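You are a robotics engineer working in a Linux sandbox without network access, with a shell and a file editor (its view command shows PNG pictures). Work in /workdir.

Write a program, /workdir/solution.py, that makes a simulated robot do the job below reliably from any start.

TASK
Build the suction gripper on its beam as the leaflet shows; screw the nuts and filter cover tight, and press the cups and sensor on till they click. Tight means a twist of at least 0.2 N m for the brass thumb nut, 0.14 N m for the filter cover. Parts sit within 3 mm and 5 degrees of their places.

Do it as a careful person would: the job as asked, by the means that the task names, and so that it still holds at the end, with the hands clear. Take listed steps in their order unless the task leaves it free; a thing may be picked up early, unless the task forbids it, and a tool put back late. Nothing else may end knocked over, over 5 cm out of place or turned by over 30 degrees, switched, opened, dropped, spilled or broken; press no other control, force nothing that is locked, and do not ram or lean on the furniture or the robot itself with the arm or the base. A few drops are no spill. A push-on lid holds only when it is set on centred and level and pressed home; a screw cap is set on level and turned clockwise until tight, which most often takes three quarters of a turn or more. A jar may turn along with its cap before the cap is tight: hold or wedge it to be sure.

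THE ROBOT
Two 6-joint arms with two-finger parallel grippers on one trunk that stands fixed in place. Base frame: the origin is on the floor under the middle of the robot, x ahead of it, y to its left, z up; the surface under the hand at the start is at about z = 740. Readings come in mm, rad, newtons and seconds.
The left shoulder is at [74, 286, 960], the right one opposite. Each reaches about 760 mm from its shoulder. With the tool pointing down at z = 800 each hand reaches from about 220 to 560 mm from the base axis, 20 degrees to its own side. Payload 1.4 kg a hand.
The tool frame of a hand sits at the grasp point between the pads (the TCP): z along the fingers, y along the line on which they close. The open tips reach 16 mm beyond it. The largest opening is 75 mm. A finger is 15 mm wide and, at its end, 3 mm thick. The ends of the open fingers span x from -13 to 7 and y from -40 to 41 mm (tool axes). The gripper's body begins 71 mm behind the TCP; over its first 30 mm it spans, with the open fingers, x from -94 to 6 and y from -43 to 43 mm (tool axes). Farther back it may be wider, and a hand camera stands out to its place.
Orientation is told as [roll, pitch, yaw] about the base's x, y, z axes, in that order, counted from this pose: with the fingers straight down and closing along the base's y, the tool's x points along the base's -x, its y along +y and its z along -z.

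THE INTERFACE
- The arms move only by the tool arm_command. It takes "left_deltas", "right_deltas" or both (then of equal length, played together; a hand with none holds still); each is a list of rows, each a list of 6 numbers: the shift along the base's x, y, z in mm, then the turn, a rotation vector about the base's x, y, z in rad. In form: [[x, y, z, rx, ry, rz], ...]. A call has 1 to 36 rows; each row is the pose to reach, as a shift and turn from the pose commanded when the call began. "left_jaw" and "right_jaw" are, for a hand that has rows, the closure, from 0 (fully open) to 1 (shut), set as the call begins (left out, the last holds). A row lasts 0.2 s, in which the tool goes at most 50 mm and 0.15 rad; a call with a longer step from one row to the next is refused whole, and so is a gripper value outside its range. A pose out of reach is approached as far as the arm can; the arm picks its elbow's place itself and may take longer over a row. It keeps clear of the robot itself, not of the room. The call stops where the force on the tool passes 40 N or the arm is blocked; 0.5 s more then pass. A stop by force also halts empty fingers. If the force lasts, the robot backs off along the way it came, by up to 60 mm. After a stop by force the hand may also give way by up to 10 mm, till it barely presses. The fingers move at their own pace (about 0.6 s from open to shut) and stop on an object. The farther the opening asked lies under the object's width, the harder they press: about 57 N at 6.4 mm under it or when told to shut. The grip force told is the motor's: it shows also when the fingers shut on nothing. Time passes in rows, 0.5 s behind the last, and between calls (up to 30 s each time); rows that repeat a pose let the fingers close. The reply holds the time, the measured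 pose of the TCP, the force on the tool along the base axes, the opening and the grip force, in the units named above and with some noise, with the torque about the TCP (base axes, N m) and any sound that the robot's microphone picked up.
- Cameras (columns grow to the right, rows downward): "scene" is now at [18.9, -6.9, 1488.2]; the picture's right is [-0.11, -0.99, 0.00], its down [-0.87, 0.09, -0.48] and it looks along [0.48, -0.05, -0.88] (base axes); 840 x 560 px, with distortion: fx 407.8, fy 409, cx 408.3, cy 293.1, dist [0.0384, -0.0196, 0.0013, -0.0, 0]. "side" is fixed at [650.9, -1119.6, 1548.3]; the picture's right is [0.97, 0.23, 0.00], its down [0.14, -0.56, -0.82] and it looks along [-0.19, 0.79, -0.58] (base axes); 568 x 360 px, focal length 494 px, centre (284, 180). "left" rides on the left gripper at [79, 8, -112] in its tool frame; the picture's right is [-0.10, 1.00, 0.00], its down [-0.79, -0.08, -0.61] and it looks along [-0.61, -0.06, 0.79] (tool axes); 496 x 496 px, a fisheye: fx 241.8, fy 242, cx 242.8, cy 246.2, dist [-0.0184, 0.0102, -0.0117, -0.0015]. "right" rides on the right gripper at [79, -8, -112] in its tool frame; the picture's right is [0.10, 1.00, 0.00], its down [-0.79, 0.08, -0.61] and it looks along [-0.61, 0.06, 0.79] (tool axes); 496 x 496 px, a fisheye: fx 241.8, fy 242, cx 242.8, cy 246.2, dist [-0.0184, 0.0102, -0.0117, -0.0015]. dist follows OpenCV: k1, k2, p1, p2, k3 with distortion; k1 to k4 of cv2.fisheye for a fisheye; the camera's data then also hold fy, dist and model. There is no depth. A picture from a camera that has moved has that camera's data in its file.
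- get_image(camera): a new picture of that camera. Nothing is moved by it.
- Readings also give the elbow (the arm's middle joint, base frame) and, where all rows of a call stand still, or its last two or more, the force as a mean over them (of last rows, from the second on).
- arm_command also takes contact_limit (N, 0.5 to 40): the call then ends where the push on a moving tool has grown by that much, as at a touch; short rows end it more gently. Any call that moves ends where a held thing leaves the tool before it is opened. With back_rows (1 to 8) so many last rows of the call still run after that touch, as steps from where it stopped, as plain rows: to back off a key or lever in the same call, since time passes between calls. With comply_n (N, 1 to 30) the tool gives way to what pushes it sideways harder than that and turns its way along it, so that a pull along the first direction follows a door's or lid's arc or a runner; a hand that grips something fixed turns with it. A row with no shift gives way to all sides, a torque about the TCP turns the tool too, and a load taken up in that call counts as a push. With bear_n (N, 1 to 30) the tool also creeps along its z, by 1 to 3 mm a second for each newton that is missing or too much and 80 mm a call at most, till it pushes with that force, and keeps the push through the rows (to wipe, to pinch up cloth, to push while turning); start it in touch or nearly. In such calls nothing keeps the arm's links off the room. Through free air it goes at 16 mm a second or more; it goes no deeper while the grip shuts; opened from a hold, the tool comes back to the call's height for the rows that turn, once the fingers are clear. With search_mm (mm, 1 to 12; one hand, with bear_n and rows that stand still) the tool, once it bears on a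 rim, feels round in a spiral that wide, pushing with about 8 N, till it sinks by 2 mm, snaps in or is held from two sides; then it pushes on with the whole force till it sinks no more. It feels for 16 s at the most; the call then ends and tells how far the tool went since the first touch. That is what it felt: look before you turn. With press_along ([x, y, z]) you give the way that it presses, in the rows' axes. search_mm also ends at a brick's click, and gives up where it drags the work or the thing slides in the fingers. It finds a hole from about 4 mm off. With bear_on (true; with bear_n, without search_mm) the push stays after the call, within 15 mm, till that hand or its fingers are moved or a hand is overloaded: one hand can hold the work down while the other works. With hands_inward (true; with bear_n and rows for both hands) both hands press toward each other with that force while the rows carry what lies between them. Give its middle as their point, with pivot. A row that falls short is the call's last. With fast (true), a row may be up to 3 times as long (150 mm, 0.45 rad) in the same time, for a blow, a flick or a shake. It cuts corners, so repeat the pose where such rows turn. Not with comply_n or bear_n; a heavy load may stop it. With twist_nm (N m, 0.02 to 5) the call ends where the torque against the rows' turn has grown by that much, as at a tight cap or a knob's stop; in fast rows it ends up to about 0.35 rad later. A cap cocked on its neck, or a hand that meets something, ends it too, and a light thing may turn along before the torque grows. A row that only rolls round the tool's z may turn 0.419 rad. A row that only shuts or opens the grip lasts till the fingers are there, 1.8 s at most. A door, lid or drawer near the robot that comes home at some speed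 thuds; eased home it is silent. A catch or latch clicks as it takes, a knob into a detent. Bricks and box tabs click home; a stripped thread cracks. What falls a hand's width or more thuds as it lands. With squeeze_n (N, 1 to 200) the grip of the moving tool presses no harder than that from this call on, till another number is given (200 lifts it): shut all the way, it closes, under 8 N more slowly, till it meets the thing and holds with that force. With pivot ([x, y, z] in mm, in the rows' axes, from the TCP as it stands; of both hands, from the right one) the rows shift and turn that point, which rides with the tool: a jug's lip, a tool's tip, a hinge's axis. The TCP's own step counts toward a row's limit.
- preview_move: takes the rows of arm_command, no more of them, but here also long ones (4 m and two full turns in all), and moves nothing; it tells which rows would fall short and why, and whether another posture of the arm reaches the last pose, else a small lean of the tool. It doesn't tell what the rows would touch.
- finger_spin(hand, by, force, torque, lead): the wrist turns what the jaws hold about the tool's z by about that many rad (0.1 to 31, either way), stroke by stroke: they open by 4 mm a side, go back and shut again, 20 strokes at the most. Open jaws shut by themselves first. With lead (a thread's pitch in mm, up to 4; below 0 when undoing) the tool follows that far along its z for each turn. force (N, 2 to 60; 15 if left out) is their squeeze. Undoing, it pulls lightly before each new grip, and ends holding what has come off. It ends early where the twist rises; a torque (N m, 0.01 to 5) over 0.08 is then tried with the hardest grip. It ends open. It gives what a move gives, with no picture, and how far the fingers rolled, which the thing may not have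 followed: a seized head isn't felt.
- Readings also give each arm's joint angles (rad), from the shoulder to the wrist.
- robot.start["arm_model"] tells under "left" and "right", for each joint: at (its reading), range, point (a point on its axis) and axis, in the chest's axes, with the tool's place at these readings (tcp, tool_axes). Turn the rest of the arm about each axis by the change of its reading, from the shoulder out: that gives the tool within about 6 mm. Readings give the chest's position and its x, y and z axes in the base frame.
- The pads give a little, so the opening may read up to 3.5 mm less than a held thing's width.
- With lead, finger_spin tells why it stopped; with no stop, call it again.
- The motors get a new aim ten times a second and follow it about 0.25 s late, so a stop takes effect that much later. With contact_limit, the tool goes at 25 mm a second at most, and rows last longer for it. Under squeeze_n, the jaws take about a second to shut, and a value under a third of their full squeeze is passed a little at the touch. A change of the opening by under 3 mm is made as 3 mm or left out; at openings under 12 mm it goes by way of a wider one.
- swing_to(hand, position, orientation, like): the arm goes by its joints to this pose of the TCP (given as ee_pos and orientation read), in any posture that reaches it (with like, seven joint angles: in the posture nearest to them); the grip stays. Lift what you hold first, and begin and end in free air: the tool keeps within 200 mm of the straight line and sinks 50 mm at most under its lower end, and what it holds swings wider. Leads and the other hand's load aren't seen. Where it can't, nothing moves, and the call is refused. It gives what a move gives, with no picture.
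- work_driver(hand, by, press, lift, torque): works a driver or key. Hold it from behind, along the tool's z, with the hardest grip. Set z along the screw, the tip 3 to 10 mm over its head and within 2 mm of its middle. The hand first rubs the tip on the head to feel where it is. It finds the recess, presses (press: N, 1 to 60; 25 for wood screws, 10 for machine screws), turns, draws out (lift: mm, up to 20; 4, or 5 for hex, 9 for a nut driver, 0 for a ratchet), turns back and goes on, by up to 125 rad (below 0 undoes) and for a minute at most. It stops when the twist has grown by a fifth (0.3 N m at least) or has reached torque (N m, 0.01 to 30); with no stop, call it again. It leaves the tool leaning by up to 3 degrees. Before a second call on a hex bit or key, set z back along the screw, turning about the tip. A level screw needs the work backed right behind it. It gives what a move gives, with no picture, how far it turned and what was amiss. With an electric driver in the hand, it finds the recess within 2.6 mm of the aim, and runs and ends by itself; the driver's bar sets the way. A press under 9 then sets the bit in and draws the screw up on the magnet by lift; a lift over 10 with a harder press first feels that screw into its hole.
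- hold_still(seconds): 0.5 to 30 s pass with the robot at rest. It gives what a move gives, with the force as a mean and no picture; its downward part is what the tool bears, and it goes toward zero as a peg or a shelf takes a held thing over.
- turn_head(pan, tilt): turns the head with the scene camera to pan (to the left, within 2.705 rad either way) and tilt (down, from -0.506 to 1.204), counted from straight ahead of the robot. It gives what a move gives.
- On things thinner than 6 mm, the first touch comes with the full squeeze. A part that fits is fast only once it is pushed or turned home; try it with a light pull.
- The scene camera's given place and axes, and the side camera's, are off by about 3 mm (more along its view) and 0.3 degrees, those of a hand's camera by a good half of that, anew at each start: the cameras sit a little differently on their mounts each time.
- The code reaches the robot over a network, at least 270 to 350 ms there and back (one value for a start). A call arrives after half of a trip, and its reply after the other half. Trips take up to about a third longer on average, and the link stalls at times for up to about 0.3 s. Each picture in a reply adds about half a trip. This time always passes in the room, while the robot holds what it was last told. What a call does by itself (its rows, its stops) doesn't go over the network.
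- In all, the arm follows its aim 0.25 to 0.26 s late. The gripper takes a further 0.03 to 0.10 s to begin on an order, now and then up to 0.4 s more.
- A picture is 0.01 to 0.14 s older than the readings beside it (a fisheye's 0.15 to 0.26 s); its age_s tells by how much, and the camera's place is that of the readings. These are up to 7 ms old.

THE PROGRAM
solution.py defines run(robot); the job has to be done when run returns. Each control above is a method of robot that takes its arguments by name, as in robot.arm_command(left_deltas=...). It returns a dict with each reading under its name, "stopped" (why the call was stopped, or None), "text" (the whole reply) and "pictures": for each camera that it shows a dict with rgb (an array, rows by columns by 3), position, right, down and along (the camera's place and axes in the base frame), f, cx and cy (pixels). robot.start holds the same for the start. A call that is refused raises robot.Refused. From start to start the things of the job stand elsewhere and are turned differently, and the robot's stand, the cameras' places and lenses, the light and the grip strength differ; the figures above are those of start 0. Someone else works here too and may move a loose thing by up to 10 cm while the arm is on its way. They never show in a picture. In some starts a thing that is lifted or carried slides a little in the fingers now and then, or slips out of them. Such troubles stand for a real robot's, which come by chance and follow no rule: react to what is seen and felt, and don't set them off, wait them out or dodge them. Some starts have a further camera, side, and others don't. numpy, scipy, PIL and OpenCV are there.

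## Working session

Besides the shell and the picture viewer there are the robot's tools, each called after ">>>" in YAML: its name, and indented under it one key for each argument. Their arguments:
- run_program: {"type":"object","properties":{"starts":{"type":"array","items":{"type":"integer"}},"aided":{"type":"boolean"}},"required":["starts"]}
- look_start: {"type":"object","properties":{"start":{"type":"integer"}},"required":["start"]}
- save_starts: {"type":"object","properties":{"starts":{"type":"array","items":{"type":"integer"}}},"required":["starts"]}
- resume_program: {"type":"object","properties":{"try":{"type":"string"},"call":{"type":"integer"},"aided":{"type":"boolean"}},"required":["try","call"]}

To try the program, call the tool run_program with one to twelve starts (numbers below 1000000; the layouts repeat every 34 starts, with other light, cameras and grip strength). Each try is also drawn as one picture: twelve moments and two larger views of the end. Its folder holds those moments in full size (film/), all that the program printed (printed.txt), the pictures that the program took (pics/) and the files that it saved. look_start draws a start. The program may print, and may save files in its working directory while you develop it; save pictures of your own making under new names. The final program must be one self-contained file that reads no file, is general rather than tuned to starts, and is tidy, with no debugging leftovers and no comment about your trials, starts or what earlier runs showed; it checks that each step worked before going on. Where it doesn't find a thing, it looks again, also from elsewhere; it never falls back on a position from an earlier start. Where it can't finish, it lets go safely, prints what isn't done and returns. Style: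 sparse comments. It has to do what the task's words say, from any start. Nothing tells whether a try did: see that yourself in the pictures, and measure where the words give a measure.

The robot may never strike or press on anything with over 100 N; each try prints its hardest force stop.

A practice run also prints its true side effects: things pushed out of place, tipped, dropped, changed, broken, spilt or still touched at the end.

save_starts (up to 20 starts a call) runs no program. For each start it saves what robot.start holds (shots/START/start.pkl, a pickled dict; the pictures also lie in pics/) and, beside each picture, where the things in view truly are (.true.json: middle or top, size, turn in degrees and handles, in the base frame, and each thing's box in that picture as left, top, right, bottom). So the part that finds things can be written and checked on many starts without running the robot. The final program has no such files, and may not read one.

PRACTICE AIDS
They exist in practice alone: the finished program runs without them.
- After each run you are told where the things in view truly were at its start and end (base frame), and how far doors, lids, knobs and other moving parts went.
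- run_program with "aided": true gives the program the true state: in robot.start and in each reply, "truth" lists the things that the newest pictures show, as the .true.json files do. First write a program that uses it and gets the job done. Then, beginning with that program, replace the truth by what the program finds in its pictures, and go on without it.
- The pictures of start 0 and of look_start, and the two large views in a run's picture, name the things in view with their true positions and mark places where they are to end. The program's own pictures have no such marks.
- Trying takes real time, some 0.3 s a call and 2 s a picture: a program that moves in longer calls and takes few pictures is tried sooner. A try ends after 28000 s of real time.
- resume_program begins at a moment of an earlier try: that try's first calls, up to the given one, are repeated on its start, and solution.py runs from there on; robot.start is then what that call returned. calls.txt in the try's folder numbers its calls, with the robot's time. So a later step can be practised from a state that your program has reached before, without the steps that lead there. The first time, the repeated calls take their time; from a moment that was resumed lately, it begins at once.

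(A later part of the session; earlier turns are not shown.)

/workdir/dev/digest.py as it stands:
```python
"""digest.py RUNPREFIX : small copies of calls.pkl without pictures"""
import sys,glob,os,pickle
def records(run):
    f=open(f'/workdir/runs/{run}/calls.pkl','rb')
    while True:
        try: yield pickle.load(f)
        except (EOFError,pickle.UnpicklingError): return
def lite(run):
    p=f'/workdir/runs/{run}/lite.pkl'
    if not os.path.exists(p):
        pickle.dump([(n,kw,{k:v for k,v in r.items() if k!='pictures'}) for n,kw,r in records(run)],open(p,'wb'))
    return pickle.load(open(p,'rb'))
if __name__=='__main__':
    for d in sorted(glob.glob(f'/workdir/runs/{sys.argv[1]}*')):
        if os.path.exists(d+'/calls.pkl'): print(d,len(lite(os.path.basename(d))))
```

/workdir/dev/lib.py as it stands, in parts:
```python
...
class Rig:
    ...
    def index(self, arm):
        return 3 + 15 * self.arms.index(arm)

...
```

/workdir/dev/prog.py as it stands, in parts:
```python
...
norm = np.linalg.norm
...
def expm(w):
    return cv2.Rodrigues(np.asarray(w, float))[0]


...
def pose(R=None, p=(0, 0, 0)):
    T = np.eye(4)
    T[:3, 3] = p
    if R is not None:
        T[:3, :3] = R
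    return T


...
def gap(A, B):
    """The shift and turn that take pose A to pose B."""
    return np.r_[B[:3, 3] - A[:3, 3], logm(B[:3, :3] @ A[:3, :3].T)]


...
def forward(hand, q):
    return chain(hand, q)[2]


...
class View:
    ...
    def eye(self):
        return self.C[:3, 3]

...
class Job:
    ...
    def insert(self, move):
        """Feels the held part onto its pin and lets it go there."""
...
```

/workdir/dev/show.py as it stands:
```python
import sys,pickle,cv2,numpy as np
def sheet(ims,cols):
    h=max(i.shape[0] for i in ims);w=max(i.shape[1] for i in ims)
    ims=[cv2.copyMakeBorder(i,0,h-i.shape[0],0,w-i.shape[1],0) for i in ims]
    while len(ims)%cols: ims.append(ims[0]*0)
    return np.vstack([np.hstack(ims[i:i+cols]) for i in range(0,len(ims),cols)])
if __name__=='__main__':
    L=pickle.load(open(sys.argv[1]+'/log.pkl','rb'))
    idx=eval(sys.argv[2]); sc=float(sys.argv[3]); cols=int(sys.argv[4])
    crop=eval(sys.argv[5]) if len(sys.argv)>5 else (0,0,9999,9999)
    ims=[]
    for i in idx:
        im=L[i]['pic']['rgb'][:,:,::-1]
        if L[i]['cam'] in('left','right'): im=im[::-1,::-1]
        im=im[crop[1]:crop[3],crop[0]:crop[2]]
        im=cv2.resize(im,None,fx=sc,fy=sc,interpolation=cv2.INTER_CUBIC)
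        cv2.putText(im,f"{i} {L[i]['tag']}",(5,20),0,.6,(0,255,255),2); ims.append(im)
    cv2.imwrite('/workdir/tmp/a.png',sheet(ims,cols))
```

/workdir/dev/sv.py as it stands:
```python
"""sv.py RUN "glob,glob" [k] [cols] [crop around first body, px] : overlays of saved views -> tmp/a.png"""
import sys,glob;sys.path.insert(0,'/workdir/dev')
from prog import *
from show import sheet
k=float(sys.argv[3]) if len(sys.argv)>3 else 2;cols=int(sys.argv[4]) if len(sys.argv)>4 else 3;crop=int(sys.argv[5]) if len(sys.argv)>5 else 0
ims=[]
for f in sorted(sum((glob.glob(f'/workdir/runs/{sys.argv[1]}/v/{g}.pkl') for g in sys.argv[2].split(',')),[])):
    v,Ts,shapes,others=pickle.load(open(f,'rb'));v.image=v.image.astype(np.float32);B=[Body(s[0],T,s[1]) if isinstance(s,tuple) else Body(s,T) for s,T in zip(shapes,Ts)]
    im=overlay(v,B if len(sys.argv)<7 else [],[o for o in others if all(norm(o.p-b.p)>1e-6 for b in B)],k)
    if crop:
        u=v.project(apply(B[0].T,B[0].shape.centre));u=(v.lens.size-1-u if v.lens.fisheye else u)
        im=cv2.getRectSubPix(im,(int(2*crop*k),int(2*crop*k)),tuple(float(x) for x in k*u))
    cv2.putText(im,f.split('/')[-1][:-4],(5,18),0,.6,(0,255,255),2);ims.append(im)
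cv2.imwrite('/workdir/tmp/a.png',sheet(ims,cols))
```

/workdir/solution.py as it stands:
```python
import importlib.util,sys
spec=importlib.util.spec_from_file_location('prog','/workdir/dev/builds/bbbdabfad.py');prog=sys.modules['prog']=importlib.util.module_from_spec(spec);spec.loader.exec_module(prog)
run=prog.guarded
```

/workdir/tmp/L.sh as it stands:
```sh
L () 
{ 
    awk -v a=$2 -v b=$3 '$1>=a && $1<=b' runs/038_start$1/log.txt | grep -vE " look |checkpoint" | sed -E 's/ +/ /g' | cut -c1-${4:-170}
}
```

```bash
cd /workdir; cat > tmp/n1.py <<'E'
import sys,re,numpy as np
sys.path.insert(0,'/workdir/dev')
from digest import lite
np.set_printoptions(precision=1,suppress=True)
kind=sys.argv[2];name={'nut':'brass thumb nut','cross arm':'blue cross arm','filter':'white filter element'}.get(kind)
import glob,os
for d in sorted(glob.glob(f'/workdir/runs/{sys.argv[1]}*')):
    run=os.path.basename(d);L=lite(run);lines=open(d+'/log.txt').read().split('\n');hov=None
    for k,l in enumerate(lines):
        if '=====' in l: mv=l.split('->')[-1];arm='L' if ' left ' in l else 'R'
        if ' hover ' in l: hov=[np.fromstring(s,sep=' ') for s in re.findall(r'\[([-\d. e]+)\]',l)[:2]]
        if f'twirl {kind}' in l:
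            n=int(l.split()[0]);st,f=[np.fromstring(s,sep=' ') for s in re.findall(r'\[([-\d. e]+)\]',l)[:2]]
            xy=np.fromstring(re.findall(r'\[([-\d. e]+)\]',mv)[0],sep=' ')
            T=[t for t in L[n][2]['truth'] if t['name']==name and np.linalg.norm(np.array(t['centre'][:2])-xy)<25]
            print(run[4:],n,arm,mv[mv.index('('):],'hov',hov[1],'->',st,'F',f,[(t['foot_top_z'][0]-796,t['tilt']) for t in T])
E
python3 tmp/n1.py 038 nut | sed -E 's/ +/ /g; s/start//'
```

```text
0 265 L (-30,20) hov [ 0.6 0. 13. ] -> [-1.8 0.8 9.4] F [ 4.8 -1.1 -0.8] [(8.0, 1)]
0 387 L (-22,15) hov [ 0.6 -0.2 12.8] -> [0.8 0.5 9.2] F [0.8 0.3 0.5] [(10.0, 1)]
0 503 L (-38,35) hov [ 0.8 0.2 15.4] -> [-1.2 0.8 7.2] F [ 8.2 -1.2 0. ] [(6.0, 0)]
0 606 L (-45,45) hov [ 1.4 0. 14.6] -> [-0.2 0.8 6.6] F [ 6.5 -0.8 0.7] [(6.0, 0)]
1 277 L (-15,25) hov [ 0.2 0.4 11.8] -> [0.5 0.5 6.1] F [ 6.9 0.3 -2.1] [(6.0, 0)]
1 447 R (22,35) hov [ 0.8 -0. 14.2] -> [1.5 0.2 8.7] F [ 5.3 -1. 0.3] [(6.0, 1)]
1 599 L (-22,50) hov [-0.3 0. 13.9] -> [-2. 3.2 9.4] F [ 5.5 0. -0.9] [(9.0, 1)]
1 721 L (-30,50) hov [-6.8 -0.1 6.8] -> [-7.2 -0.8 6.6] F [-0.6 -1.4 3.3] [(6.0, 5)]
10 195 L (-38,20) hov [ 1.3 -0.2 14.6] -> [-0.8 0.9 7.1] F [ 4.1 -0.1 3.3] [(6.0, 0)]
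10 292 L (-22,20) hov [ 0.7 0.1 14.2] -> [-0.6 0.6 6.3] F [ 2.5 -0.9 -0.8] [(7.0, 1)]
11 233 L (-15,20) hov [ 2.2 0.1 14.2] -> [-0.3 0.7 6.5] F [ 4.4 -1.2 -0.6] [(7.0, 1)]
11 333 L (-38,25) hov [ 1.5 0.1 15.8] -> [-0.3 3.5 6.6] F [ 5.9 -0.5 -0.2] [(6.0, 0)]
11 444 L (-30,15) hov [ 1.9 0.1 15.1] -> [ 1. -1.1 4.5] F [ 3. -0.2 3.8] [(6.0, 0)]
11 544 L (-45,35) hov [-0.6 -0. 13. ] -> [-3.5 -0.6 9.6] F [4.5 0.4 2.5] [(12.0, 1)]
11 554 L (-45,35) hov [ 1.1 0. 14.6] -> [-2.2 -0.3 12.1] F [ 6.4 -0.3 2.7] [(11.0, 2)]
11 562 L (-45,35) hov [ 2.2 0. 13. ] -> [ 1. -0. 6.2] F [ 4.1 -1. -0.5] [(6.0, 0)]
12 315 L (-30,20) hov [ 1.3 -0.1 14.4] -> [-0.6 -0.6 7.4] F [ 2.4 -0.7 0.4] [(8.0, 1)]
12 421 L (-38,20) hov [ 1. -0. 15.4] -> [-1.3 1.5 11. ] F [ 4.6 -1.7 0.3] [(12.0, 1)]
12 431 L (-38,20) hov [-0.2 -0. 14.3] -> [-2. 0.3 11.8] F [ 4.3 -1.2 1.8] [(12.0, 1)]
12 444 L (-38,20) hov [ 3. -0. 14.7] -> [-1. 0. 11.4] F [ 3.7 -1.1 -0.1] [(12.0, 2)]
12 455 L (-38,20) hov [-1.1 -0.1 14.7] -> [-3.1 0.8 11.2] F [ 4.5 -1.4 0.9] [(12.0, 1)]
12 461 L (-38,20) hov [ 2. -0.2 14.4] -> [-0.8 -0. 10.9] F [ 4.8 -1.4 1.8] [(12.0, 1)]
12 469 L (-38,20) hov [ 3.9 -0.1 14.3] -> [ 1.5 0.6 11.3] F [ 3.1 -1.3 0.2] [(12.0, 1)]
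12 477 L (-38,20) hov [ 0.7 -1.4 15.5] -> [-0.6 -1.7 11.4] F [ 4.5 -1.7 3.3] [(12.0, 1)]
12 486 L (-38,20) hov [ 0.7 1.4 14.3] -> [ 1.2 1.5 12.8] F [ 4.3 -1.1 2.4] [(12.0, 1)]
12 494 L (-38,20) hov [-2.3 -0.1 15.5] -> [-2.1 0.7 12.5] F [ 4.6 -1.4 4.9] [(12.0, 1)]
12 501 L (-38,20) hov [ 2.8 -1.5 13.9] -> [ 1. -1.4 5.7] F [ 4.6 -1.2 -0.7] [(6.0, 0)]
12 607 L (-22,15) hov [ 1.7 -0.4 15. ] -> [ 2.2 -1.4 5.6] F [1.6 0.4 3. ] [(6.0, 0)]
12 708 L (-45,30) hov [ 1.2 -0.1 15.2] -> [-1.8 -0.5 10.7] F [ 5.4 -1.2 1.8] [(12.0, 1)]
12 721 L (-45,30) hov [ 0.4 -0.3 15. ] -> [-3.4 -0.1 11.1] F [ 5.9 -0.5 2.3] [(12.0, 2)]
12 729 L (-45,30) hov [ 3.2 -0.1 14.9] -> [-0.2 -0.9 8.1] F [ 6.8 -1.1 0.7] [(6.0, 0)]
13 249 L (-15,30) hov [ 0.8 0.1 15.2] -> [-2. 2.4 11.7] F [ 6.4 -1. 1. ] [(12.0, 1)]
13 256 L (-15,30) hov [-0.2 -0. 15.7] -> [-5. 1.1 11.3] F [ 4.5 -0.2 0.7] [(12.0, 2)]
13 267 L (-15,30) hov [ 2.7 0.3 14.8] -> [-0.3 -0.5 7.3] F [5.4 0.2 0.2] [(6.0, 0)]
13 430 R (22,30) hov [ 0.1 -0.2 14.4] -> [0.2 1.2 5.8] F [ 6. 0. -0.7] [(6.0, 0)]
13 552 L (-30,45) hov [ 1.5 -0.1 13.3] -> [-1.1 0.4 10.2] F [ 5.9 -0.8 1.6] [(11.0, 2)]
13 564 L (-30,45) hov [ 2.8 -0.1 14.7] -> [ 0.5 1.1 10.6] F [ 6.4 -0.9 0.6] [(12.0, 0)]
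13 575 L (-30,45) hov [-0.2 0.1 14.5] -> [-2.8 0.1 9.1] F [ 5.3 -0.2 0.5] [(6.0, 1)]
2 215 R (15,35) hov [ 1.3 -0.1 13.3] -> [-1.3 -0. 5.6] F [-5.4 -1.3 1.1] [(6.0, 0)]
2 351 L (-22,30) hov [ 0.9 0. 14.9] -> [-0.8 0.5 5.4] F [-3.3 0.1 -1.5] [(6.0, 0)]
2 518 R (15,25) hov [ 0.9 -0.3 14.7] -> [0.8 0.7 7.2] F [ 3.5 -0.7 -2.9] [(6.0, 0)]
20 201 L (-38,20) hov [ 1.2 -0.1 15.2] -> [-0.5 2.6 7.5] F [ 4.2 -0.5 0.2] [(6.0, 0)]
20 312 L (-30,20) hov [ 0.7 0.2 14.8] -> [-0.7 -0.7 6.3] F [ 3.4 -1.9 2. ] [(6.0, 0)]
20 429 L (-22,10) hov [ 1.2 0.2 14.8] -> [-1.4 -2.9 5.4] F [-3.7 1.2 -0.1] [(7.0, 1)]
20 554 R (30,20) hov [ 1.2 0.1 13.4] -> [-1. 0.1 7.4] F [ 4.9 -0.5 -0.1] [(6.0, 0)]
27 225 L (-22,20) hov [ 1. -0.2 14.6] -> [ 1.7 1. 12.9] F [ 1.8 -0.2 1.3] [(12.0, 1)]
27 232 L (-22,20) hov [-0.2 -0.1 14.3] -> [-1.7 0.1 8.3] F [ 3.2 -1.3 3.7] [(6.0, 0)]
27 341 L (-30,20) hov [ 0.4 0.1 13.4] -> [-1.4 0.2 7.7] F [ 6.8 -1.3 -0.6] [(6.0, 0)]
27 456 L (-38,30) hov [ 0.6 0. 13.3] -> [0.1 0.3 6.3] F [ 8. -0.6 -0.3] [(6.0, 0)]
27 566 L (-45,45) hov [ 1.1 0.2 13.5] -> [-1.6 0.9 5.8] F [ 7.8 -1.2 -1.7] [(6.0, 0)]
4 211 R (15,20) hov [ 1.2 -0.1 13.2] -> [-1. 1.4 6.5] F [ 6.2 -0.7 0.9] [(6.0, 0)]
4 308 L (-22,20) hov [ 1. -0.1 14.7] -> [-0.7 0.8 6.8] F [ 5.6 -0.2 2.2] [(6.0, 0)]
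4 411 L (-22,30) hov [ 0.5 -0. 13.7] -> [-1.6 -0. 11.5] F [ 5.5 -0.3 3.3] [(12.0, 1)]
4 418 L (-22,30) hov [-0.5 -0. 14.7] -> [-1.5 0.6 13. ] F [ 5.4 -1.6 2.5] [(12.0, 1)]
4 425 L (-22,30) hov [ 2.2 0. 13.8] -> [0.7 0.2 6.9] F [ 5.7 -1.1 -0.5] [(6.0, 0)]
4 546 L (-38,40) hov [ 1.3 -0.2 14.1] -> [-2.2 -0.1 7.9] F [ 5.9 -0.1 -0.3] [(6.0, 0)]
7 255 L (-22,20) hov [ 1.3 -0.1 15.4] -> [-1. 0.1 10.4] F [ 1.8 -0.1 -0.8] [(12.0, 1)]
7 262 L (-22,20) hov [-0.2 0.1 13.9] -> [-3.5 -1.3 10.8] F [ 6. -0.8 1.7] [(12.0, 1)]
7 272 L (-22,20) hov [ 2.5 0. 14.3] -> [-1. -0. 10.2] F [ 3.2 -0.7 -0.1] [(12.0, 2)]
7 280 L (-22,20) hov [-1.5 -0.1 13.6] -> [-2.3 -0.2 11.8] F [ 5.1 -0.4 1.2] [(12.0, 1)]
7 286 L (-22,20) hov [ 2. 0.1 14.3] -> [0.9 0.1 5.4] F [ 1.9 0.6 -1.5] [(6.0, 0)]
7 386 L (-30,25) hov [ 1.2 -0.1 13.9] -> [-0.1 1.9 11.2] F [ 5.8 -1.7 0.4] [(12.0, 1)]
7 395 L (-30,25) hov [ 2.8 0.1 14. ] -> [-0.5 -1.2 9.6] F [7.4 0.1 1.4] [(12.0, 1)]
7 405 L (-30,25) hov [-0. 0.2 14.8] -> [-6.9 0.3 7.5] F [ 6.1 0.2 -0.5] [(8.0, 2)]
7 504 L (-30,25) hov [ 2.1 -0.1 13.9] -> [-2.8 2.5 10.5] F [ 6.2 -0.3 2.1] [(0.0, 0), (14.0, 0)]
7 512 L (-30,25) hov [-0.3 0.2 14.7] -> [-3.5 0.2 12. ] F [ 6.4 -1.1 2.6] [(0.0, 0), (14.0, 0)]
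7 520 L (-30,25) hov [ 2.4 -0.1 13.7] -> [-1.7 0.3 10.9] F [ 6.9 -0.5 2. ] [(0.0, 0), (14.0, 0)]
7 530 L (-30,25) hov [-1.3 -0. 13.8] -> [-6.3 -0.1 11.8] F [ 3.3 -0.7 0.2] [(0.0, 0), (14.0, 0)]
7 539 L (-30,25) hov [ 1.5 0. 14.6] -> [-1.9 0.8 9.5] F [ 6.7 -0.5 1.9] [(0.0, 0), (14.0, 1)]
7 547 L (-30,25) hov [ 3.9 0.1 14.6] -> [-1.1 0.3 10.8] F [ 3.3 -0.2 0.7] [(0.0, 0), (14.0, 1)]
7 558 L (-30,25) hov [ 0.5 -1. 14.5] -> [-2.6 -1.7 12. ] F [5.6 0.2 1.3] [(0.0, 0), (14.0, 1)]
7 569 L (-30,25) hov [ 0.2 1.6 12.3] -> [-3. 1.7 10.9] F [ 2.4 -1.1 -0.6] [(0.0, 0), (14.0, 1)]
7 579 L (-30,25) hov [-2.7 0.1 13.6] -> [-6. -0.2 12. ] F [ 5.2 -0.9 1.3] [(0.0, 0), (14.0, 1)]
7 588 L (-30,25) hov [ 2.9 -1.3 13.8] -> [-1.9 -0.7 10.9] F [ 6.7 -1.1 2.6] [(0.0, 0), (14.0, 1)]
7 747 R (15,20) hov [ 0.8 -0.2 13.6] -> [0.8 2.9 7.8] F [ 3.2 0.2 -2.9] [(6.0, 0)]
7 911 L (-30,25) hov [-1.2 0.1 12.9] -> [-1.9 1.7 9.3] F [3. 0.6 0.7] [(10.0, 1), (0.0, 1)]
7 1106 R (22,25) hov [ 0.7 -0.3 14.5] -> [ 0.2 -0.5 11.9] F [ 4.6 -0.4 0.5] [(12.0, 179)]
7 1118 R (22,25) hov [-0.2 -0.2 13.8] -> [-3.2 0.5 3.6] F [ 3. -0.4 -1.4] [(4.0, 178)]
8 305 R (22,30) hov [ 0.9 -0. 15.4] -> [-1.6 0.7 5.6] F [ 7.6 -1.8 -0.8] [(6.0, 0)]
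8 423 L (-15,25) hov [ 1.3 0.1 13.6] -> [-0.1 0.1 11.2] F [ 2.1 0.2 -0.8] [(12.0, 1)]
8 432 L (-15,25) hov [-0.4 0. 13.8] -> [-2.2 -0. 10.8] F [1.8 0.7 0.2] [(12.0, 1)]
8 445 L (-15,25) hov [ 2.2 0.1 14.1] -> [0.5 0. 5.6] F [ 5.3 -0.3 -0.4] [(6.0, 0)]
8 559 L (-22,30) hov [ 1.4 0. 14.7] -> [-2.7 2.6 10. ] F [7.8 0.1 1.7] [(12.0, 1)]
8 567 L (-22,30) hov [ 2.7 0.1 15.3] -> [-1. -0.1 10.1] F [ 7. -0. 0.9] [(12.0, 1)]
8 575 L (-22,30) hov [-0.2 -0. 15.1] -> [-4.4 -0.1 9.2] F [ 7. -0.5 2.3] [(11.0, 1)]
8 741 L (-22,40) hov [ 0.9 -0. 13.5] -> [-1.9 0. 10.4] F [ 6.3 -1.6 1.2] [(0.0, 2), (10.0, 1)]
8 749 L (-22,40) hov [-0.2 0.1 14.8] -> [-1.7 0.2 11.7] F [ 4.8 -0.4 0.9] [(0.0, 0), (10.0, 2)]
8 759 L (-22,40) hov [ 2.3 -0.1 13.4] -> [-0.5 0.6 11.7] F [ 4.9 -1.3 0.8] [(0.0, 0), (12.0, 1)]
8 773 L (-22,40) hov [-1.3 -0. 15.4] -> [-1.1 -0.1 13.4] F [ 4.7 -0.7 -0.1] [(0.0, 2), (10.0, 2)]
8 783 L (-22,40) hov [ 1.6 0. 14.4] -> [-0.2 0.4 11.5] F [ 5.7 -1. 1. ] [(0.0, 0), (12.0, 2)]
8 794 L (-22,40) hov [ 4. -0.1 15.4] -> [ 1.6 0.5 12.4] F [5.4 0.1 2.8] [(0.0, 0), (12.0, 2)]
8 800 L (-22,40) hov [ 0.6 -1.4 14.1] -> [-1.3 -1.4 8.3] F [5.1 0. 0. ] [(6.0, 0)]
8 1058 R (30,40) hov [ 0.7 0. 14.8] -> [-2.1 2.4 9.9] F [ 5.8 -0.9 2.1] [(12.0, 1)]
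8 1070 R (30,40) hov [ 0.6 -0. 15.1] -> [-1.8 -1.1 12.5] F [ 5.4 -1. 2.6] [(12.0, 1)]
8 1079 R (30,40) hov [ 2.4 -0.1 13.1] -> [-0.4 0.8 6.3] F [ 8. -0.7 0. ] [(6.0, 0)]
```

```bash
cd /workdir; . tmp/L.sh; L 4 820 925 200 | grep -E "TAP|above|touch|pressed|examine|TROUBLE|bear|force 2|hover" | head -50; L 4 968 989 200 | grep -E "TAP|above|touch|pressed|examine|TROUBLE|bear|force|hover"
```

```text
 821 2003.9 hover [0. 0.] [-0.07 -0.18] [ 0.28 -0.16 9.3 ] [ 0.11 -0.04] [([599.0, 23.0, 834.0], 1, -21.0, [822.0, 845.0])]
 823 2006.3 TAP [0. 0.] [-0.07 -0.18] [-1.91 -0.09 1.75] 0.94 [ 0.45 -0.01] [([598.0, 24.0, 827.0], 2, -22.0, [815.0, 838.0])]
 835 2025.4 above [-0.6 0.2 26.91] 1.83
 836 2027.1 touch [-2.01 0.12 22.04]
 837 2028.6 force 2.26 [-0.83 -0.05 -1.11] [1.58 0.2 1.55]
 842 2038.2 bear [ 3.68 0.64 -5.94] [ 2.23 0.72 14.51]
 845 2041.9 pressed False 1.58 [([598.0, 24.0, 827.0], 0, -18.0, [815.0, 838.0])]
 852 2056.6 examine cup 0.65 [-0.84 1.05 2.15 -0.22 -0. 0. ]
 852 2056.6 TROUBLE Trouble('the cup did not click')
 859 2070.8 above [ 1.16 0.5 28.01] 2.15
 860 2072.5 touch [ 0.71 0.84 25.87]
 861 2073.9 force 2.25 [0. 0. 0.01] [2.12 0.37 0.59]
 866 2083.6 bear [ 1.15 1.69 -9.08] [ 2.57 0.21 13.38]
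 869 2087.3 pressed False 1.61 [([599.0, 24.0, 827.0], 0, -11.0, [815.0, 838.0])]
 875 2099.9 examine cup 0.67 [-0.48 1.07 2.19 0. -0.43 -0. ]
 875 2099.9 TROUBLE Trouble('the cup did not click')
 884 2116.7 above [-4.2 -0.21 27.83] 2.19
 885 2118.3 touch [-5.3 -0.38 22.57]
 886 2119.9 force 2.3 [-0.04 -0. -0.02] [-0.54 -0.18 0.4 ]
 891 2129.6 bear [ 5.91 0.3 -6.39] [ 2.74 -0.08 13.85]
 894 2133.3 pressed False 1.55 [([598.0, 24.0, 827.0], 0, -13.0, [815.0, 838.0])]
 900 2146.1 examine cup 0.67 [-0.66 0.95 2.05 0.01 -0.05 -0. ]
 900 2146.1 TROUBLE Trouble('the cup did not click')
 907 2160.2 above [-0.36 -0.22 27.81] 2.05
 908 2161.9 touch [-1.59 -0.29 21.93]
 909 2163.3 force 2.28 [0. 0. 0.] [ 0.49 -0.01 0.53]
 914 2172.9 bear [ 4.99 2.7 -6.39] [ 2.49 0.59 13.74]
 917 2176.7 pressed False 1.47 [([598.0, 24.0, 827.0], 0, -1.0, [815.0, 838.0])]
 923 2189.7 examine cup 0.69 [-0.77 1.1 2.25 -0.03 0.16 -0. ]
 923 2189.7 TROUBLE Trouble('the cup does not sit on its seat')
 969 2268.5 hover [0. 0.] [-0.64 -0.19] [ 0.5 -0.12 12.73] [ 0.2 -0.54] [([598.0, 24.0, 838.0], 1, 4.0, [827.0, 850.0])]
 971 2270.8 TAP [0. 0.] [-0.64 -0.19] [-1.73 -0.01 2.95] 2.25 [ 0.94 -0.57] [([598.0, 24.0, 827.0], 4, 5.0, [815.0, 840.0])]
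 979 2284.1 above [-0.93 0.42 25.91] 1.66
 980 2285.7 touch [-2.32 0.34 19.01]
 981 2287.2 force 2.28 [-0. -0. 0.] [ 0.23 -0.16 1.71]
 982 2288.7 force 4.56 [0. 0. 0.] [-0.37 0.19 2.88]
 983 2290.2 force 6.84 [-0.27 -0.02 -0.14] [-1.1 -0.04 4.86]
 984 2291.7 force 9.12 [-0.64 -0.04 -1.46] [ 0.02 -0.03 6.56]
 985 2293.1 force 11.4 [-1.78 -0.01 -2.06] [ 1.43 -0.03 8.13]
 986 2296.8 bear [ 5.22 1.12 -5.43] [ 2.63 0.69 14.22]
 989 2300.6 pressed True 0.42 [([598.0, 24.0, 825.0], 0, 4.0, [814.0, 837.0])]
```

```bash
cd /workdir; python3 dev/sv.py 038_start4 "082[67]_m*,085[0-2]_m*,087[3-5]_m*,089[89]_m*,0975_m*,098[89]_m*" 4 3 50 raw
```

```text
(no output)
```

View /workdir/tmp/a.png

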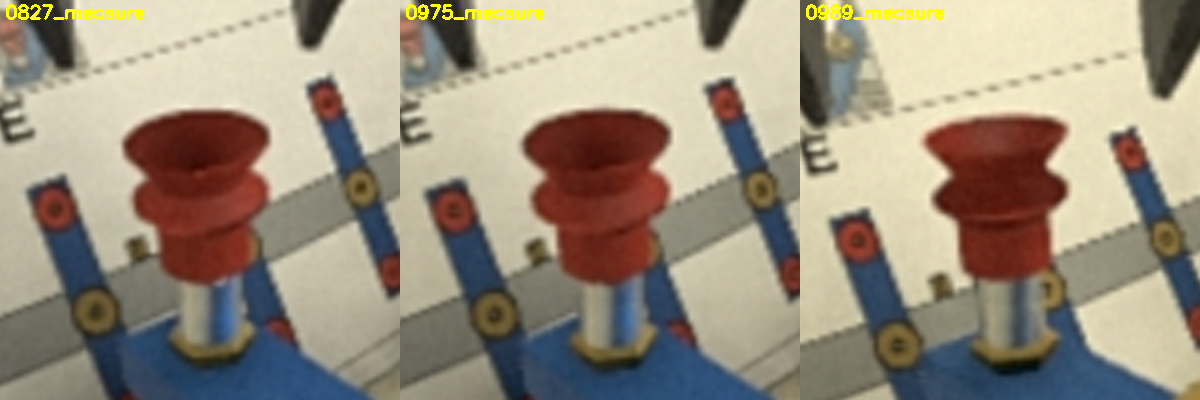

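```bash
cd /workdir; . tmp/L.sh; L 4 837 845 260; python3 - <<'E'
import sys;sys.path.insert(0,'/workdir/dev')
from digest import *
L=lite('038_start4')
for i in (841,842): print(i,{k:(v[-1] if 'deltas' in k else v) for k,v in L[i][1].items()},L[i][2]['text'][:900],'\n')
E
grep -h -A1 "  bear" runs/038_start*/log.txt | grep -c bear;  grep -h -B1 "  bear" runs/038_start*/log.txt | grep stopped | cut -c1-110 | sed -E 's/^ *[0-9]+ +[0-9.]+ +//' | sort | uniq -c
```

```text
 837 2028.6 force 2.26 [-0.83 -0.05 -1.11] [1.58 0.2 1.55]
 838 2030.0 force 4.53 [-1.65 -0.1 -3.02] [2.48 0.11 3.39]
 839 2031.5 force 6.79 [-1.7 -0.1 -3.04] [ 1.41 -0.41 5.11]
 840 2032.9 force 9.06 [-1.96 -0.11 -4.21] [ 0.62 -0.03 6.17]
 841 2034.4 force 11.32 [-2.98 -0.17 -5.19] [2.75 0.27 8.51]
 842 2038.2 ! stopped=stopped in row 12 (left hand): the arm was blocked (hand on something outside); the commanded pose is now the measured one stopped in row 12 (left hand)=the arm was blocked (hand on something outside); the commanded pose is now the measur
 842 2038.2 bear [ 3.68 0.64 -5.94] [ 2.23 0.72 14.51]
 845 2041.9 measure cup 0.7 141 [ 0.05 0.12 1.58 -0.34 0.32 0. ]
 845 2041.9 pressed False 1.58 [([598.0, 24.0, 827.0], 0, -18.0, [815.0, 838.0])]
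841 {'left_deltas': [-11.528925288791584, 6.001599732081246, -13.963183874284368, 0.025979024326473674, 0.04958626427391819, 0.0003296525991508406]} t: 2034.4
left_ee_pos: [591.5, 26.9, 846.6]
left_orientation: [0.002, -0.686, -0.517]
left_contact_force: [3.2, -2.4, 8.5]
left_mean force: [2.51, -1.15, 8.51]
left_torque: [-0.03, -0.02, -0.02]
left_opening: 0.0
left_grip_force: 21.5
left_joint angles: [0.469, 0.941, 0.0, 1.091, 0.424, 1.543, -0.037]
left_elbow: [268.0, 193.9, 1116.1]
right_ee_pos: [264.3, -338.8, 968.7]
right_orientation: [-0.009, -0.031, 0.065]
right_contact_force: [0.1, 0.7, -0.1]
right_mean force: [-0.4, -0.51, -0.09]
right_torque: [-0.01, 0.01, 0.01]
right_opening: 49.6
right_grip_force: 0.0
right_joint angles: [-0.141, -0.11, 0.0, 1.969, 1.25, 1.574, -0.206]
right_elbow: [51.0, -298.9, 1222.0]
left joints allow a turn about the tool's z of: [2.094, -2.094]
chest position: [-0.2, 0.1, 959.8]
chest axes: [[1.0, 0.0, 0.0001], [0.0, 1.0, 0.0], [-0.0001, 0.0, 1.0]]
stops so far: 3 

842 {'left_deltas': [0, 0, 0, 0, 0, 0], 'bear_n': np.float64(20.731752344625274), 'press_along': [-0.5350170325271673, 0.2791948073825629, -0.7973750901778952]} t: 2038.2
left_ee_pos: [597.2, 26.1, 846.8]
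left_orientation: [0.014, -0.838, -0.52]
left_contact_force: [-0.3, 0.0, 1.9]
left_mean force: [2.29, -0.48, 14.51]
left_torque: [0.02, 0.06, 0.01]
left_opening: 0.0
left_grip_force: 20.4
left_joint angles: [0.468, 0.855, 0.0, 1.332, 0.117, 1.546, -0.035]
left_elbow: [255.9, 201.0, 1132.9]
right_ee_pos: [264.2, -338.9, 968.9]
right_orientation: [-0.009, -0.031, 0.065]
right_contact_force: [-0.1, -0.3, 1.2]
right_mean force: [-0.01, -0.31, -0.14]
right_torque: [0.02, 0.0, 0.01]
right_opening: 49.6
right_grip_force: 0.0
right_joint angles: [-0.143, -0.11, 0.0, 1.969, 1.25, 1.574, -0.208]
right_elbow: [51.0, -298.9, 1222.0]
left joints allow a turn about the tool's z of: [1.92, -2.094]
chest position: [-0.2, 0.1, 959.8]
chest axes: [[1.0, 0.0, 0.0001], [0.0, 1.0, 0.0], [-0.0001, 0.0, 1.0]]
stops so far: 4
stopped in row 12 (left hand): the arm was 

71
      6 ! stopped=stopped in row 12 (left hand): the arm was blocked (hand on something outside); the c
      9 ! stopped=stopped in row 12 (right hand): the arm was blocked (hand on something outside); the 
      1 ! stopped=stopped in row 12 (right hand): the arm was blocked; the commanded pose is now the me
```

```bash
cd /workdir; cat > tmp/b1.py <<'E'
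import sys,re,glob,os,numpy as np
for d in sorted(glob.glob(f'/workdir/runs/{sys.argv[1]}*')):
    cur=None
    for l in open(d+'/log.txt'):
        if ' press ' in l: cur=[os.path.basename(d)[9:],l.split()[0],' '.join(l.split()[3:])];f=None
        if cur is None: continue
        if '  force ' in l or '  bear ' in l:
            a=[np.fromstring(s,sep=' ') for s in re.findall(r'\[([-\d. e]+)\]',l)]
            if '  force ' in l: f=f"ramp {l.split()[3]} Fz{a[1][2]:.1f} x{a[0][0]:.0f}"
            else:
                if f: cur.append(f);f=None
                cur.append(f"bear Fz{a[1][2]:.1f} Fx{a[1][0]:.1f} x{a[0][0]:.0f}")
        if 'stopped=' in l and 'blocked' in l: cur.append('BLK'+l.split('row ')[1][:2])
        if 'heard=' in l: cur.append('snap')
        if ' pressed ' in l: print(*cur,f or '',l.split()[3]);cur=None
E
python3 tmp/b1.py 038 | sed -E 's/ +/ /g; s/cup //' | awk '{print}' | head -70
```

```text
0 716 right [15. 30.] snap ramp 15.94 Fz11.2 x-4 bear Fz17.6 Fx1.7 x-3 True
0 762 left [-22.5 30. ] ramp 15.49 Fz10.6 x-5 bear Fz17.9 Fx2.0 x-7 bear Fz22.3 Fx-0.1 x-5 snap bear Fz24.1 Fx-1.0 x-4 True
0 850 right [22.5 30. ] ramp 15.04 Fz10.4 x-4 bear Fz17.4 Fx1.7 x-6 snap bear Fz21.9 Fx-0.2 x-2 True
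11 685 left [-15. 30.] snap ramp 15.92 Fz11.0 x-5 bear Fz17.5 Fx1.7 x-5 True
11 736 right [22.5 30. ] ramp 15.53 Fz10.3 x-4 bear Fz17.6 Fx1.4 x-5 snap bear Fz21.9 Fx-0.9 x-2 True
12 850 right [22.5 30. ] snap ramp 16.87 Fz12.5 x-4 bear Fz17.8 Fx2.2 x-3 True
12 898 left [-15. 30.] ramp 17.45 Fz11.6 x-4 bear Fz17.9 Fx2.0 x-5 bear Fz22.6 Fx0.1 x-3 bear Fz24.6 Fx-0.8 x-3 False
12 925 left [-15. 30.] snap ramp 17.08 Fz11.1 x-9 bear Fz17.8 Fx2.0 x-8 True
12 1027 left [-37.5 30. ] ramp 14.91 Fz9.8 x-9 bear Fz16.7 Fx1.6 x-8 bear Fz21.8 Fx-0.8 x-6 snap bear Fz24.1 Fx-2.1 x-5 True
12 1116 left [-30. 30.] ramp 16.29 Fz11.1 x-7 bear Fz17.5 Fx1.6 x-8 snap bear Fz22.0 Fx-0.1 x-5 True
12 1164 right [30. 30.] snap ramp 19.58 Fz16.6 x-9 True
12 1217 left [-37.5 30. ] snap ramp 19.58 Fz12.3 x-7 bear Fz20.1 Fx1.3 x-10 True
12 1284 left [-45. 30.] snap ramp 17.55 Fz12.7 x-6 bear Fz19.9 Fx-0.0 x-10 True
20 667 right [22.5 30. ] snap ramp 16.88 Fz11.8 x-4 bear Fz18.3 Fx2.1 x-5 True
20 732 left [-15. 30.] snap ramp 17.55 Fz11.8 x-4 bear Fz17.8 Fx2.4 x-2 True
20 794 left [-37.5 30. ] snap ramp 15.17 Fz10.3 x-3 bear Fz17.7 Fx1.9 x-3 True
20 836 left [-30. 30.] ramp 16.59 Fz11.6 x-3 bear Fz18.4 Fx1.9 x-5 snap bear Fz22.8 Fx-0.3 x-3 True
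20 904 left [-37.5 30. ] ramp 19.25 Fz12.0 x-7 bear Fz19.9 Fx1.0 x-11 bear Fz23.9 Fx-0.6 x-11 bear Fz25.3 Fx-1.4 x-12 False
20 930 left [-37.5 30. ] snap ramp 19.56 Fz14.2 x-7 bear Fz20.2 Fx0.5 x-12 True
20 1172 left [-22.5 30. ] snap ramp 20.78 Fz15.1 x-9 True
27 668 right [15. 30.] snap ramp 16.06 Fz10.8 x-4 bear Fz17.2 Fx2.1 x-3 True
27 713 left [-22.5 30. ] ramp 15.79 Fz10.1 x-2 bear Fz18.1 Fx1.5 x-3 snap bear Fz22.4 Fx-0.6 x-1 True
27 816 right [22.5 30. ] snap ramp 15.13 Fz10.6 x-5 bear Fz17.4 Fx1.9 x-3 True
27 984 left [-30. 30.] snap ramp 14.63 Fz9.8 x-1 bear Fz16.8 Fx2.6 x-1 True
27 1153 left [-45. 30.] snap ramp 15.4 Fz10.8 x-9 bear Fz18.4 Fx0.5 x-10 True
27 1236 left [-22.5 30. ] snap ramp 18.96 Fz13.6 x-7 bear Fz20.4 Fx0.3 x-12 True
27 1342 left [-37.5 30. ] ramp 17.29 Fz1.2 x-59 bear Fz3.6 Fx1.0 x-113 bear Fz21.6 Fx-1.3 x-114 bear Fz27.8 Fx-3.2 x-114 False
4 664 right [15. 30.] snap ramp 14.75 Fz10.6 x-4 bear Fz17.5 Fx2.3 x-3 True
4 713 left [-15. 35.] BLK12 snap ramp 13.06 Fz9.1 x-4 bear Fz15.5 Fx2.5 x4 True
4 758 right [22.5 35. ] BLK12 ramp 12.84 Fz9.1 x-3 bear Fz15.8 Fx2.3 x6 False
4 781 right [22.5 35. ] BLK12 snap ramp 12.81 Fz9.0 x-3 bear Fz16.8 Fx1.6 x2 True
4 827 left [-30. 40.] BLK12 ramp 11.32 Fz8.5 x-3 bear Fz14.5 Fx2.2 x4 False
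4 854 left [-30. 40.] BLK12 ramp 11.25 Fz7.8 x-8 bear Fz13.4 Fx2.6 x1 False
4 877 left [-30. 40.] BLK12 ramp 11.48 Fz7.5 x-5 bear Fz13.8 Fx2.7 x6 False
4 902 left [-30. 40.] BLK12 ramp 11.42 Fz7.5 x-3 bear Fz13.7 Fx2.5 x5 False
4 975 left [-30. 40.] BLK12 snap ramp 11.4 Fz8.1 x-2 bear Fz14.2 Fx2.6 x5 True
4 1030 right [15. 30.] snap ramp 17.58 Fz12.5 x-7 bear Fz19.7 Fx0.5 x-12 True
4 1074 right [30. 30.] snap ramp 16.57 Fz12.8 x-8 bear Fz19.6 Fx0.3 x-10 True
4 1123 right [37.5 30. ] snap ramp 15.19 Fz11.1 x-8 bear Fz18.7 Fx0.3 x-12 True
4 1524 left [-22.5 30. ] snap ramp 17.25 Fz12.3 x-9 bear Fz19.1 Fx0.7 x-12 True
8 1583 right [15. 40.] BLK12 ramp 11.24 Fz8.2 x-2 bear Fz14.1 Fx3.0 x5 False
8 1605 right [15. 40.] BLK12 ramp 11.18 Fz7.6 x-5 bear Fz13.8 Fx3.1 x2 False
8 1628 right [15. 40.] BLK12 ramp 11.3 Fz8.7 x-3 bear Fz14.2 Fx3.6 x6 False
8 1652 right [15. 40.] BLK3 ramp 11.17 Fz7.8 x-1 False
8 1844 right [15. 40.] BLK12 ramp 11.14 Fz7.6 x-8 bear Fz13.7 Fx2.5 x3 False
8 1866 right [15. 40.] BLK12 ramp 11.01 Fz7.0 x-8 bear Fz13.8 Fx2.5 x-1 False
8 1894 right [15. 40.] BLK12 ramp 11.44 Fz8.1 x-5 bear Fz13.7 Fx3.1 x2 False
8 1923 right [15. 40.] BLK3 ramp 11.31 Fz8.5 x-1 False
8 2055 right [15. 40.] BLK12 ramp 11.25 Fz7.7 x-2 bear Fz13.9 Fx3.2 x6 False
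8 2082 right [15. 40.] BLK12 snap ramp 11.09 Fz8.7 x-4 bear Fz11.8 Fx4.8 x-2 True
8 2193 left [-22.5 45. ] BLK3 ramp 10.19 Fz6.6 x-3 False
8 2215 left [-22.5 45. ] BLK3 ramp 10.03 Fz6.7 x-3 False
```

```bash
cd /workdir; python3 build.py >/dev/null; cat > tmp/b2.py <<'E'
import sys;sys.path.insert(0,'/workdir/dev')
from prog import *
from digest import lite
for run in ('038_start4','038_start12','038_start8'):
    L=lite(run)
    for i,(n,kw,r) in enumerate(L):
        if 'bear_n' in kw:
            h='left' if 'left_deltas' in kw else 'right'
            j=i
            while 'bear_n' in L[j][1]: j-=1
            k=i-j;R=np.eye(3);p=np.zeros(3)
            for m in range(j-4,j+1): d=np.array(L[m][1][h+'_deltas'][-1]);p+=d[:3];R=expm(d[3:])@R
            q0=np.delete(L[j-5][2][h+'_joint angles'],2);q=np.delete(r[h+'_joint angles'],2)
            T0,T=forward(h,q0),forward(h,q);A=pose(R@T0[:3,:3],T0[:3,3]+p)
            e=gap(T,A);u=np.array(kw['press_along'])
            print(run[9:],i,k,'BLK' if r['stopped'] else '   ','lag %.0f along %.0f perp %.0f rot %.2f'%(norm(e[:3]),e[:3]@u,norm(e[:3]-u*(e[:3]@u)),norm(e[3:])),'dq',q-q0,'F',r[h+'_mean force'][2])
E
python3 tmp/b2.py | awk 'NR<=34'
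```

```text
4 678 1     lag 69 along 67 perp 18 rot 0.32 dq [-0.   -0.08  0.21 -0.21  0.    0.  ] F 17.51
4 725 1 BLK lag 76 along 74 perp 18 rot 0.36 dq [ 0.   -0.07  0.2  -0.25  0.    0.  ] F 15.46
4 770 1 BLK lag 78 along 75 perp 20 rot 0.37 dq [-0.   -0.09  0.25 -0.28  0.    0.  ] F 15.75
4 794 1 BLK lag 75 along 73 perp 17 rot 0.34 dq [-0.   -0.09  0.23 -0.24  0.    0.  ] F 16.77
4 842 1 BLK lag 75 along 73 perp 17 rot 0.37 dq [-0.   -0.08  0.25 -0.3   0.    0.  ] F 14.51
4 866 1 BLK lag 69 along 66 perp 18 rot 0.37 dq [-0.   -0.09  0.27 -0.32  0.    0.  ] F 13.38
4 891 1 BLK lag 77 along 75 perp 18 rot 0.39 dq [-0.   -0.08  0.25 -0.32  0.    0.  ] F 13.85
4 914 1 BLK lag 77 along 75 perp 18 rot 0.39 dq [-0.   -0.08  0.25 -0.32  0.    0.  ] F 13.74
4 986 1 BLK lag 77 along 75 perp 17 rot 0.38 dq [-0.   -0.08  0.25 -0.31  0.    0.  ] F 14.22
4 1043 1     lag 68 along 66 perp 14 rot 0.30 dq [ 0.   -0.04  0.11 -0.1  -0.   -0.  ] F 19.69
4 1087 1     lag 69 along 68 perp 13 rot 0.30 dq [ 0.   -0.04  0.11 -0.1  -0.   -0.  ] F 19.58
4 1135 1     lag 62 along 61 perp 13 rot 0.28 dq [ 0.   -0.06  0.17 -0.14 -0.01 -0.  ] F 18.66
4 1536 1     lag 69 along 67 perp 14 rot 0.30 dq [ 0.   -0.03  0.11 -0.1  -0.01 -0.  ] F 19.08
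4 1741 1     lag 39 along 34 perp 18 rot 0.18 dq [ 0.   -0.03  0.07 -0.07  0.    0.  ] F 21.95
4 1742 2     lag 38 along 34 perp 17 rot 0.20 dq [ 0.   -0.04  0.1  -0.1   0.    0.  ] F 24.89
4 1743 3     lag 38 along 34 perp 18 rot 0.20 dq [ 0.   -0.05  0.11 -0.1   0.    0.  ] F 25.96
4 1813 1     lag 41 along 37 perp 18 rot 0.19 dq [ 0.   -0.03  0.07 -0.06 -0.    0.  ] F 22.22
4 1814 2     lag 40 along 36 perp 18 rot 0.20 dq [ 0.   -0.04  0.1  -0.09 -0.    0.  ] F 24.89
4 1815 3     lag 40 along 36 perp 18 rot 0.20 dq [ 0.   -0.05  0.11 -0.1  -0.    0.  ] F 25.78
4 1988 1     lag 43 along 38 perp 22 rot 0.19 dq [ 0.   -0.03  0.06 -0.06 -0.   -0.  ] F 22.54
4 1989 2     lag 43 along 37 perp 21 rot 0.20 dq [ 0.   -0.04  0.09 -0.08 -0.   -0.  ] F 25.07
4 1990 3     lag 42 along 37 perp 21 rot 0.21 dq [ 0.   -0.04  0.1  -0.09 -0.   -0.  ] F 26.11
4 2061 1     lag 63 along 63 perp 4 rot 0.22 dq [ 0.   -0.03  0.1  -0.11  0.    0.  ] F 20.04
12 866 1     lag 76 along 74 perp 19 rot 0.34 dq [ 0.   -0.04  0.13 -0.15  0.01 -0.  ] F 17.77
12 911 1     lag 75 along 72 perp 18 rot 0.34 dq [ 0.   -0.03  0.12 -0.15  0.    0.  ] F 17.91
12 912 2     lag 75 along 73 perp 20 rot 0.38 dq [ 0.   -0.05  0.17 -0.23  0.    0.  ] F 22.64
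12 913 3     lag 74 along 71 perp 21 rot 0.40 dq [ 0.   -0.05  0.21 -0.28  0.    0.  ] F 24.56
12 940 1     lag 68 along 65 perp 19 rot 0.32 dq [-0.   -0.03  0.13 -0.15  0.   -0.  ] F 17.76
12 1042 1     lag 60 along 57 perp 19 rot 0.30 dq [-0.   -0.05  0.19 -0.19  0.01  0.  ] F 16.67
12 1043 2     lag 60 along 57 perp 21 rot 0.35 dq [-0.   -0.08  0.27 -0.3   0.01  0.  ] F 21.77
12 1044 3     lag 60 along 55 perp 23 rot 0.38 dq [-0.   -0.09  0.31 -0.36  0.    0.  ] F 24.15
12 1129 1     lag 65 along 62 perp 19 rot 0.31 dq [ 0.   -0.04  0.15 -0.16  0.01  0.  ] F 17.53
12 1130 2     lag 66 along 62 perp 22 rot 0.37 dq [ 0.   -0.06  0.21 -0.27  0.01  0.  ] F 22.03
12 1232 1     lag 75 along 73 perp 14 rot 0.31 dq [ 0.   -0.02  0.08 -0.08 -0.    0.  ] F 20.05
```

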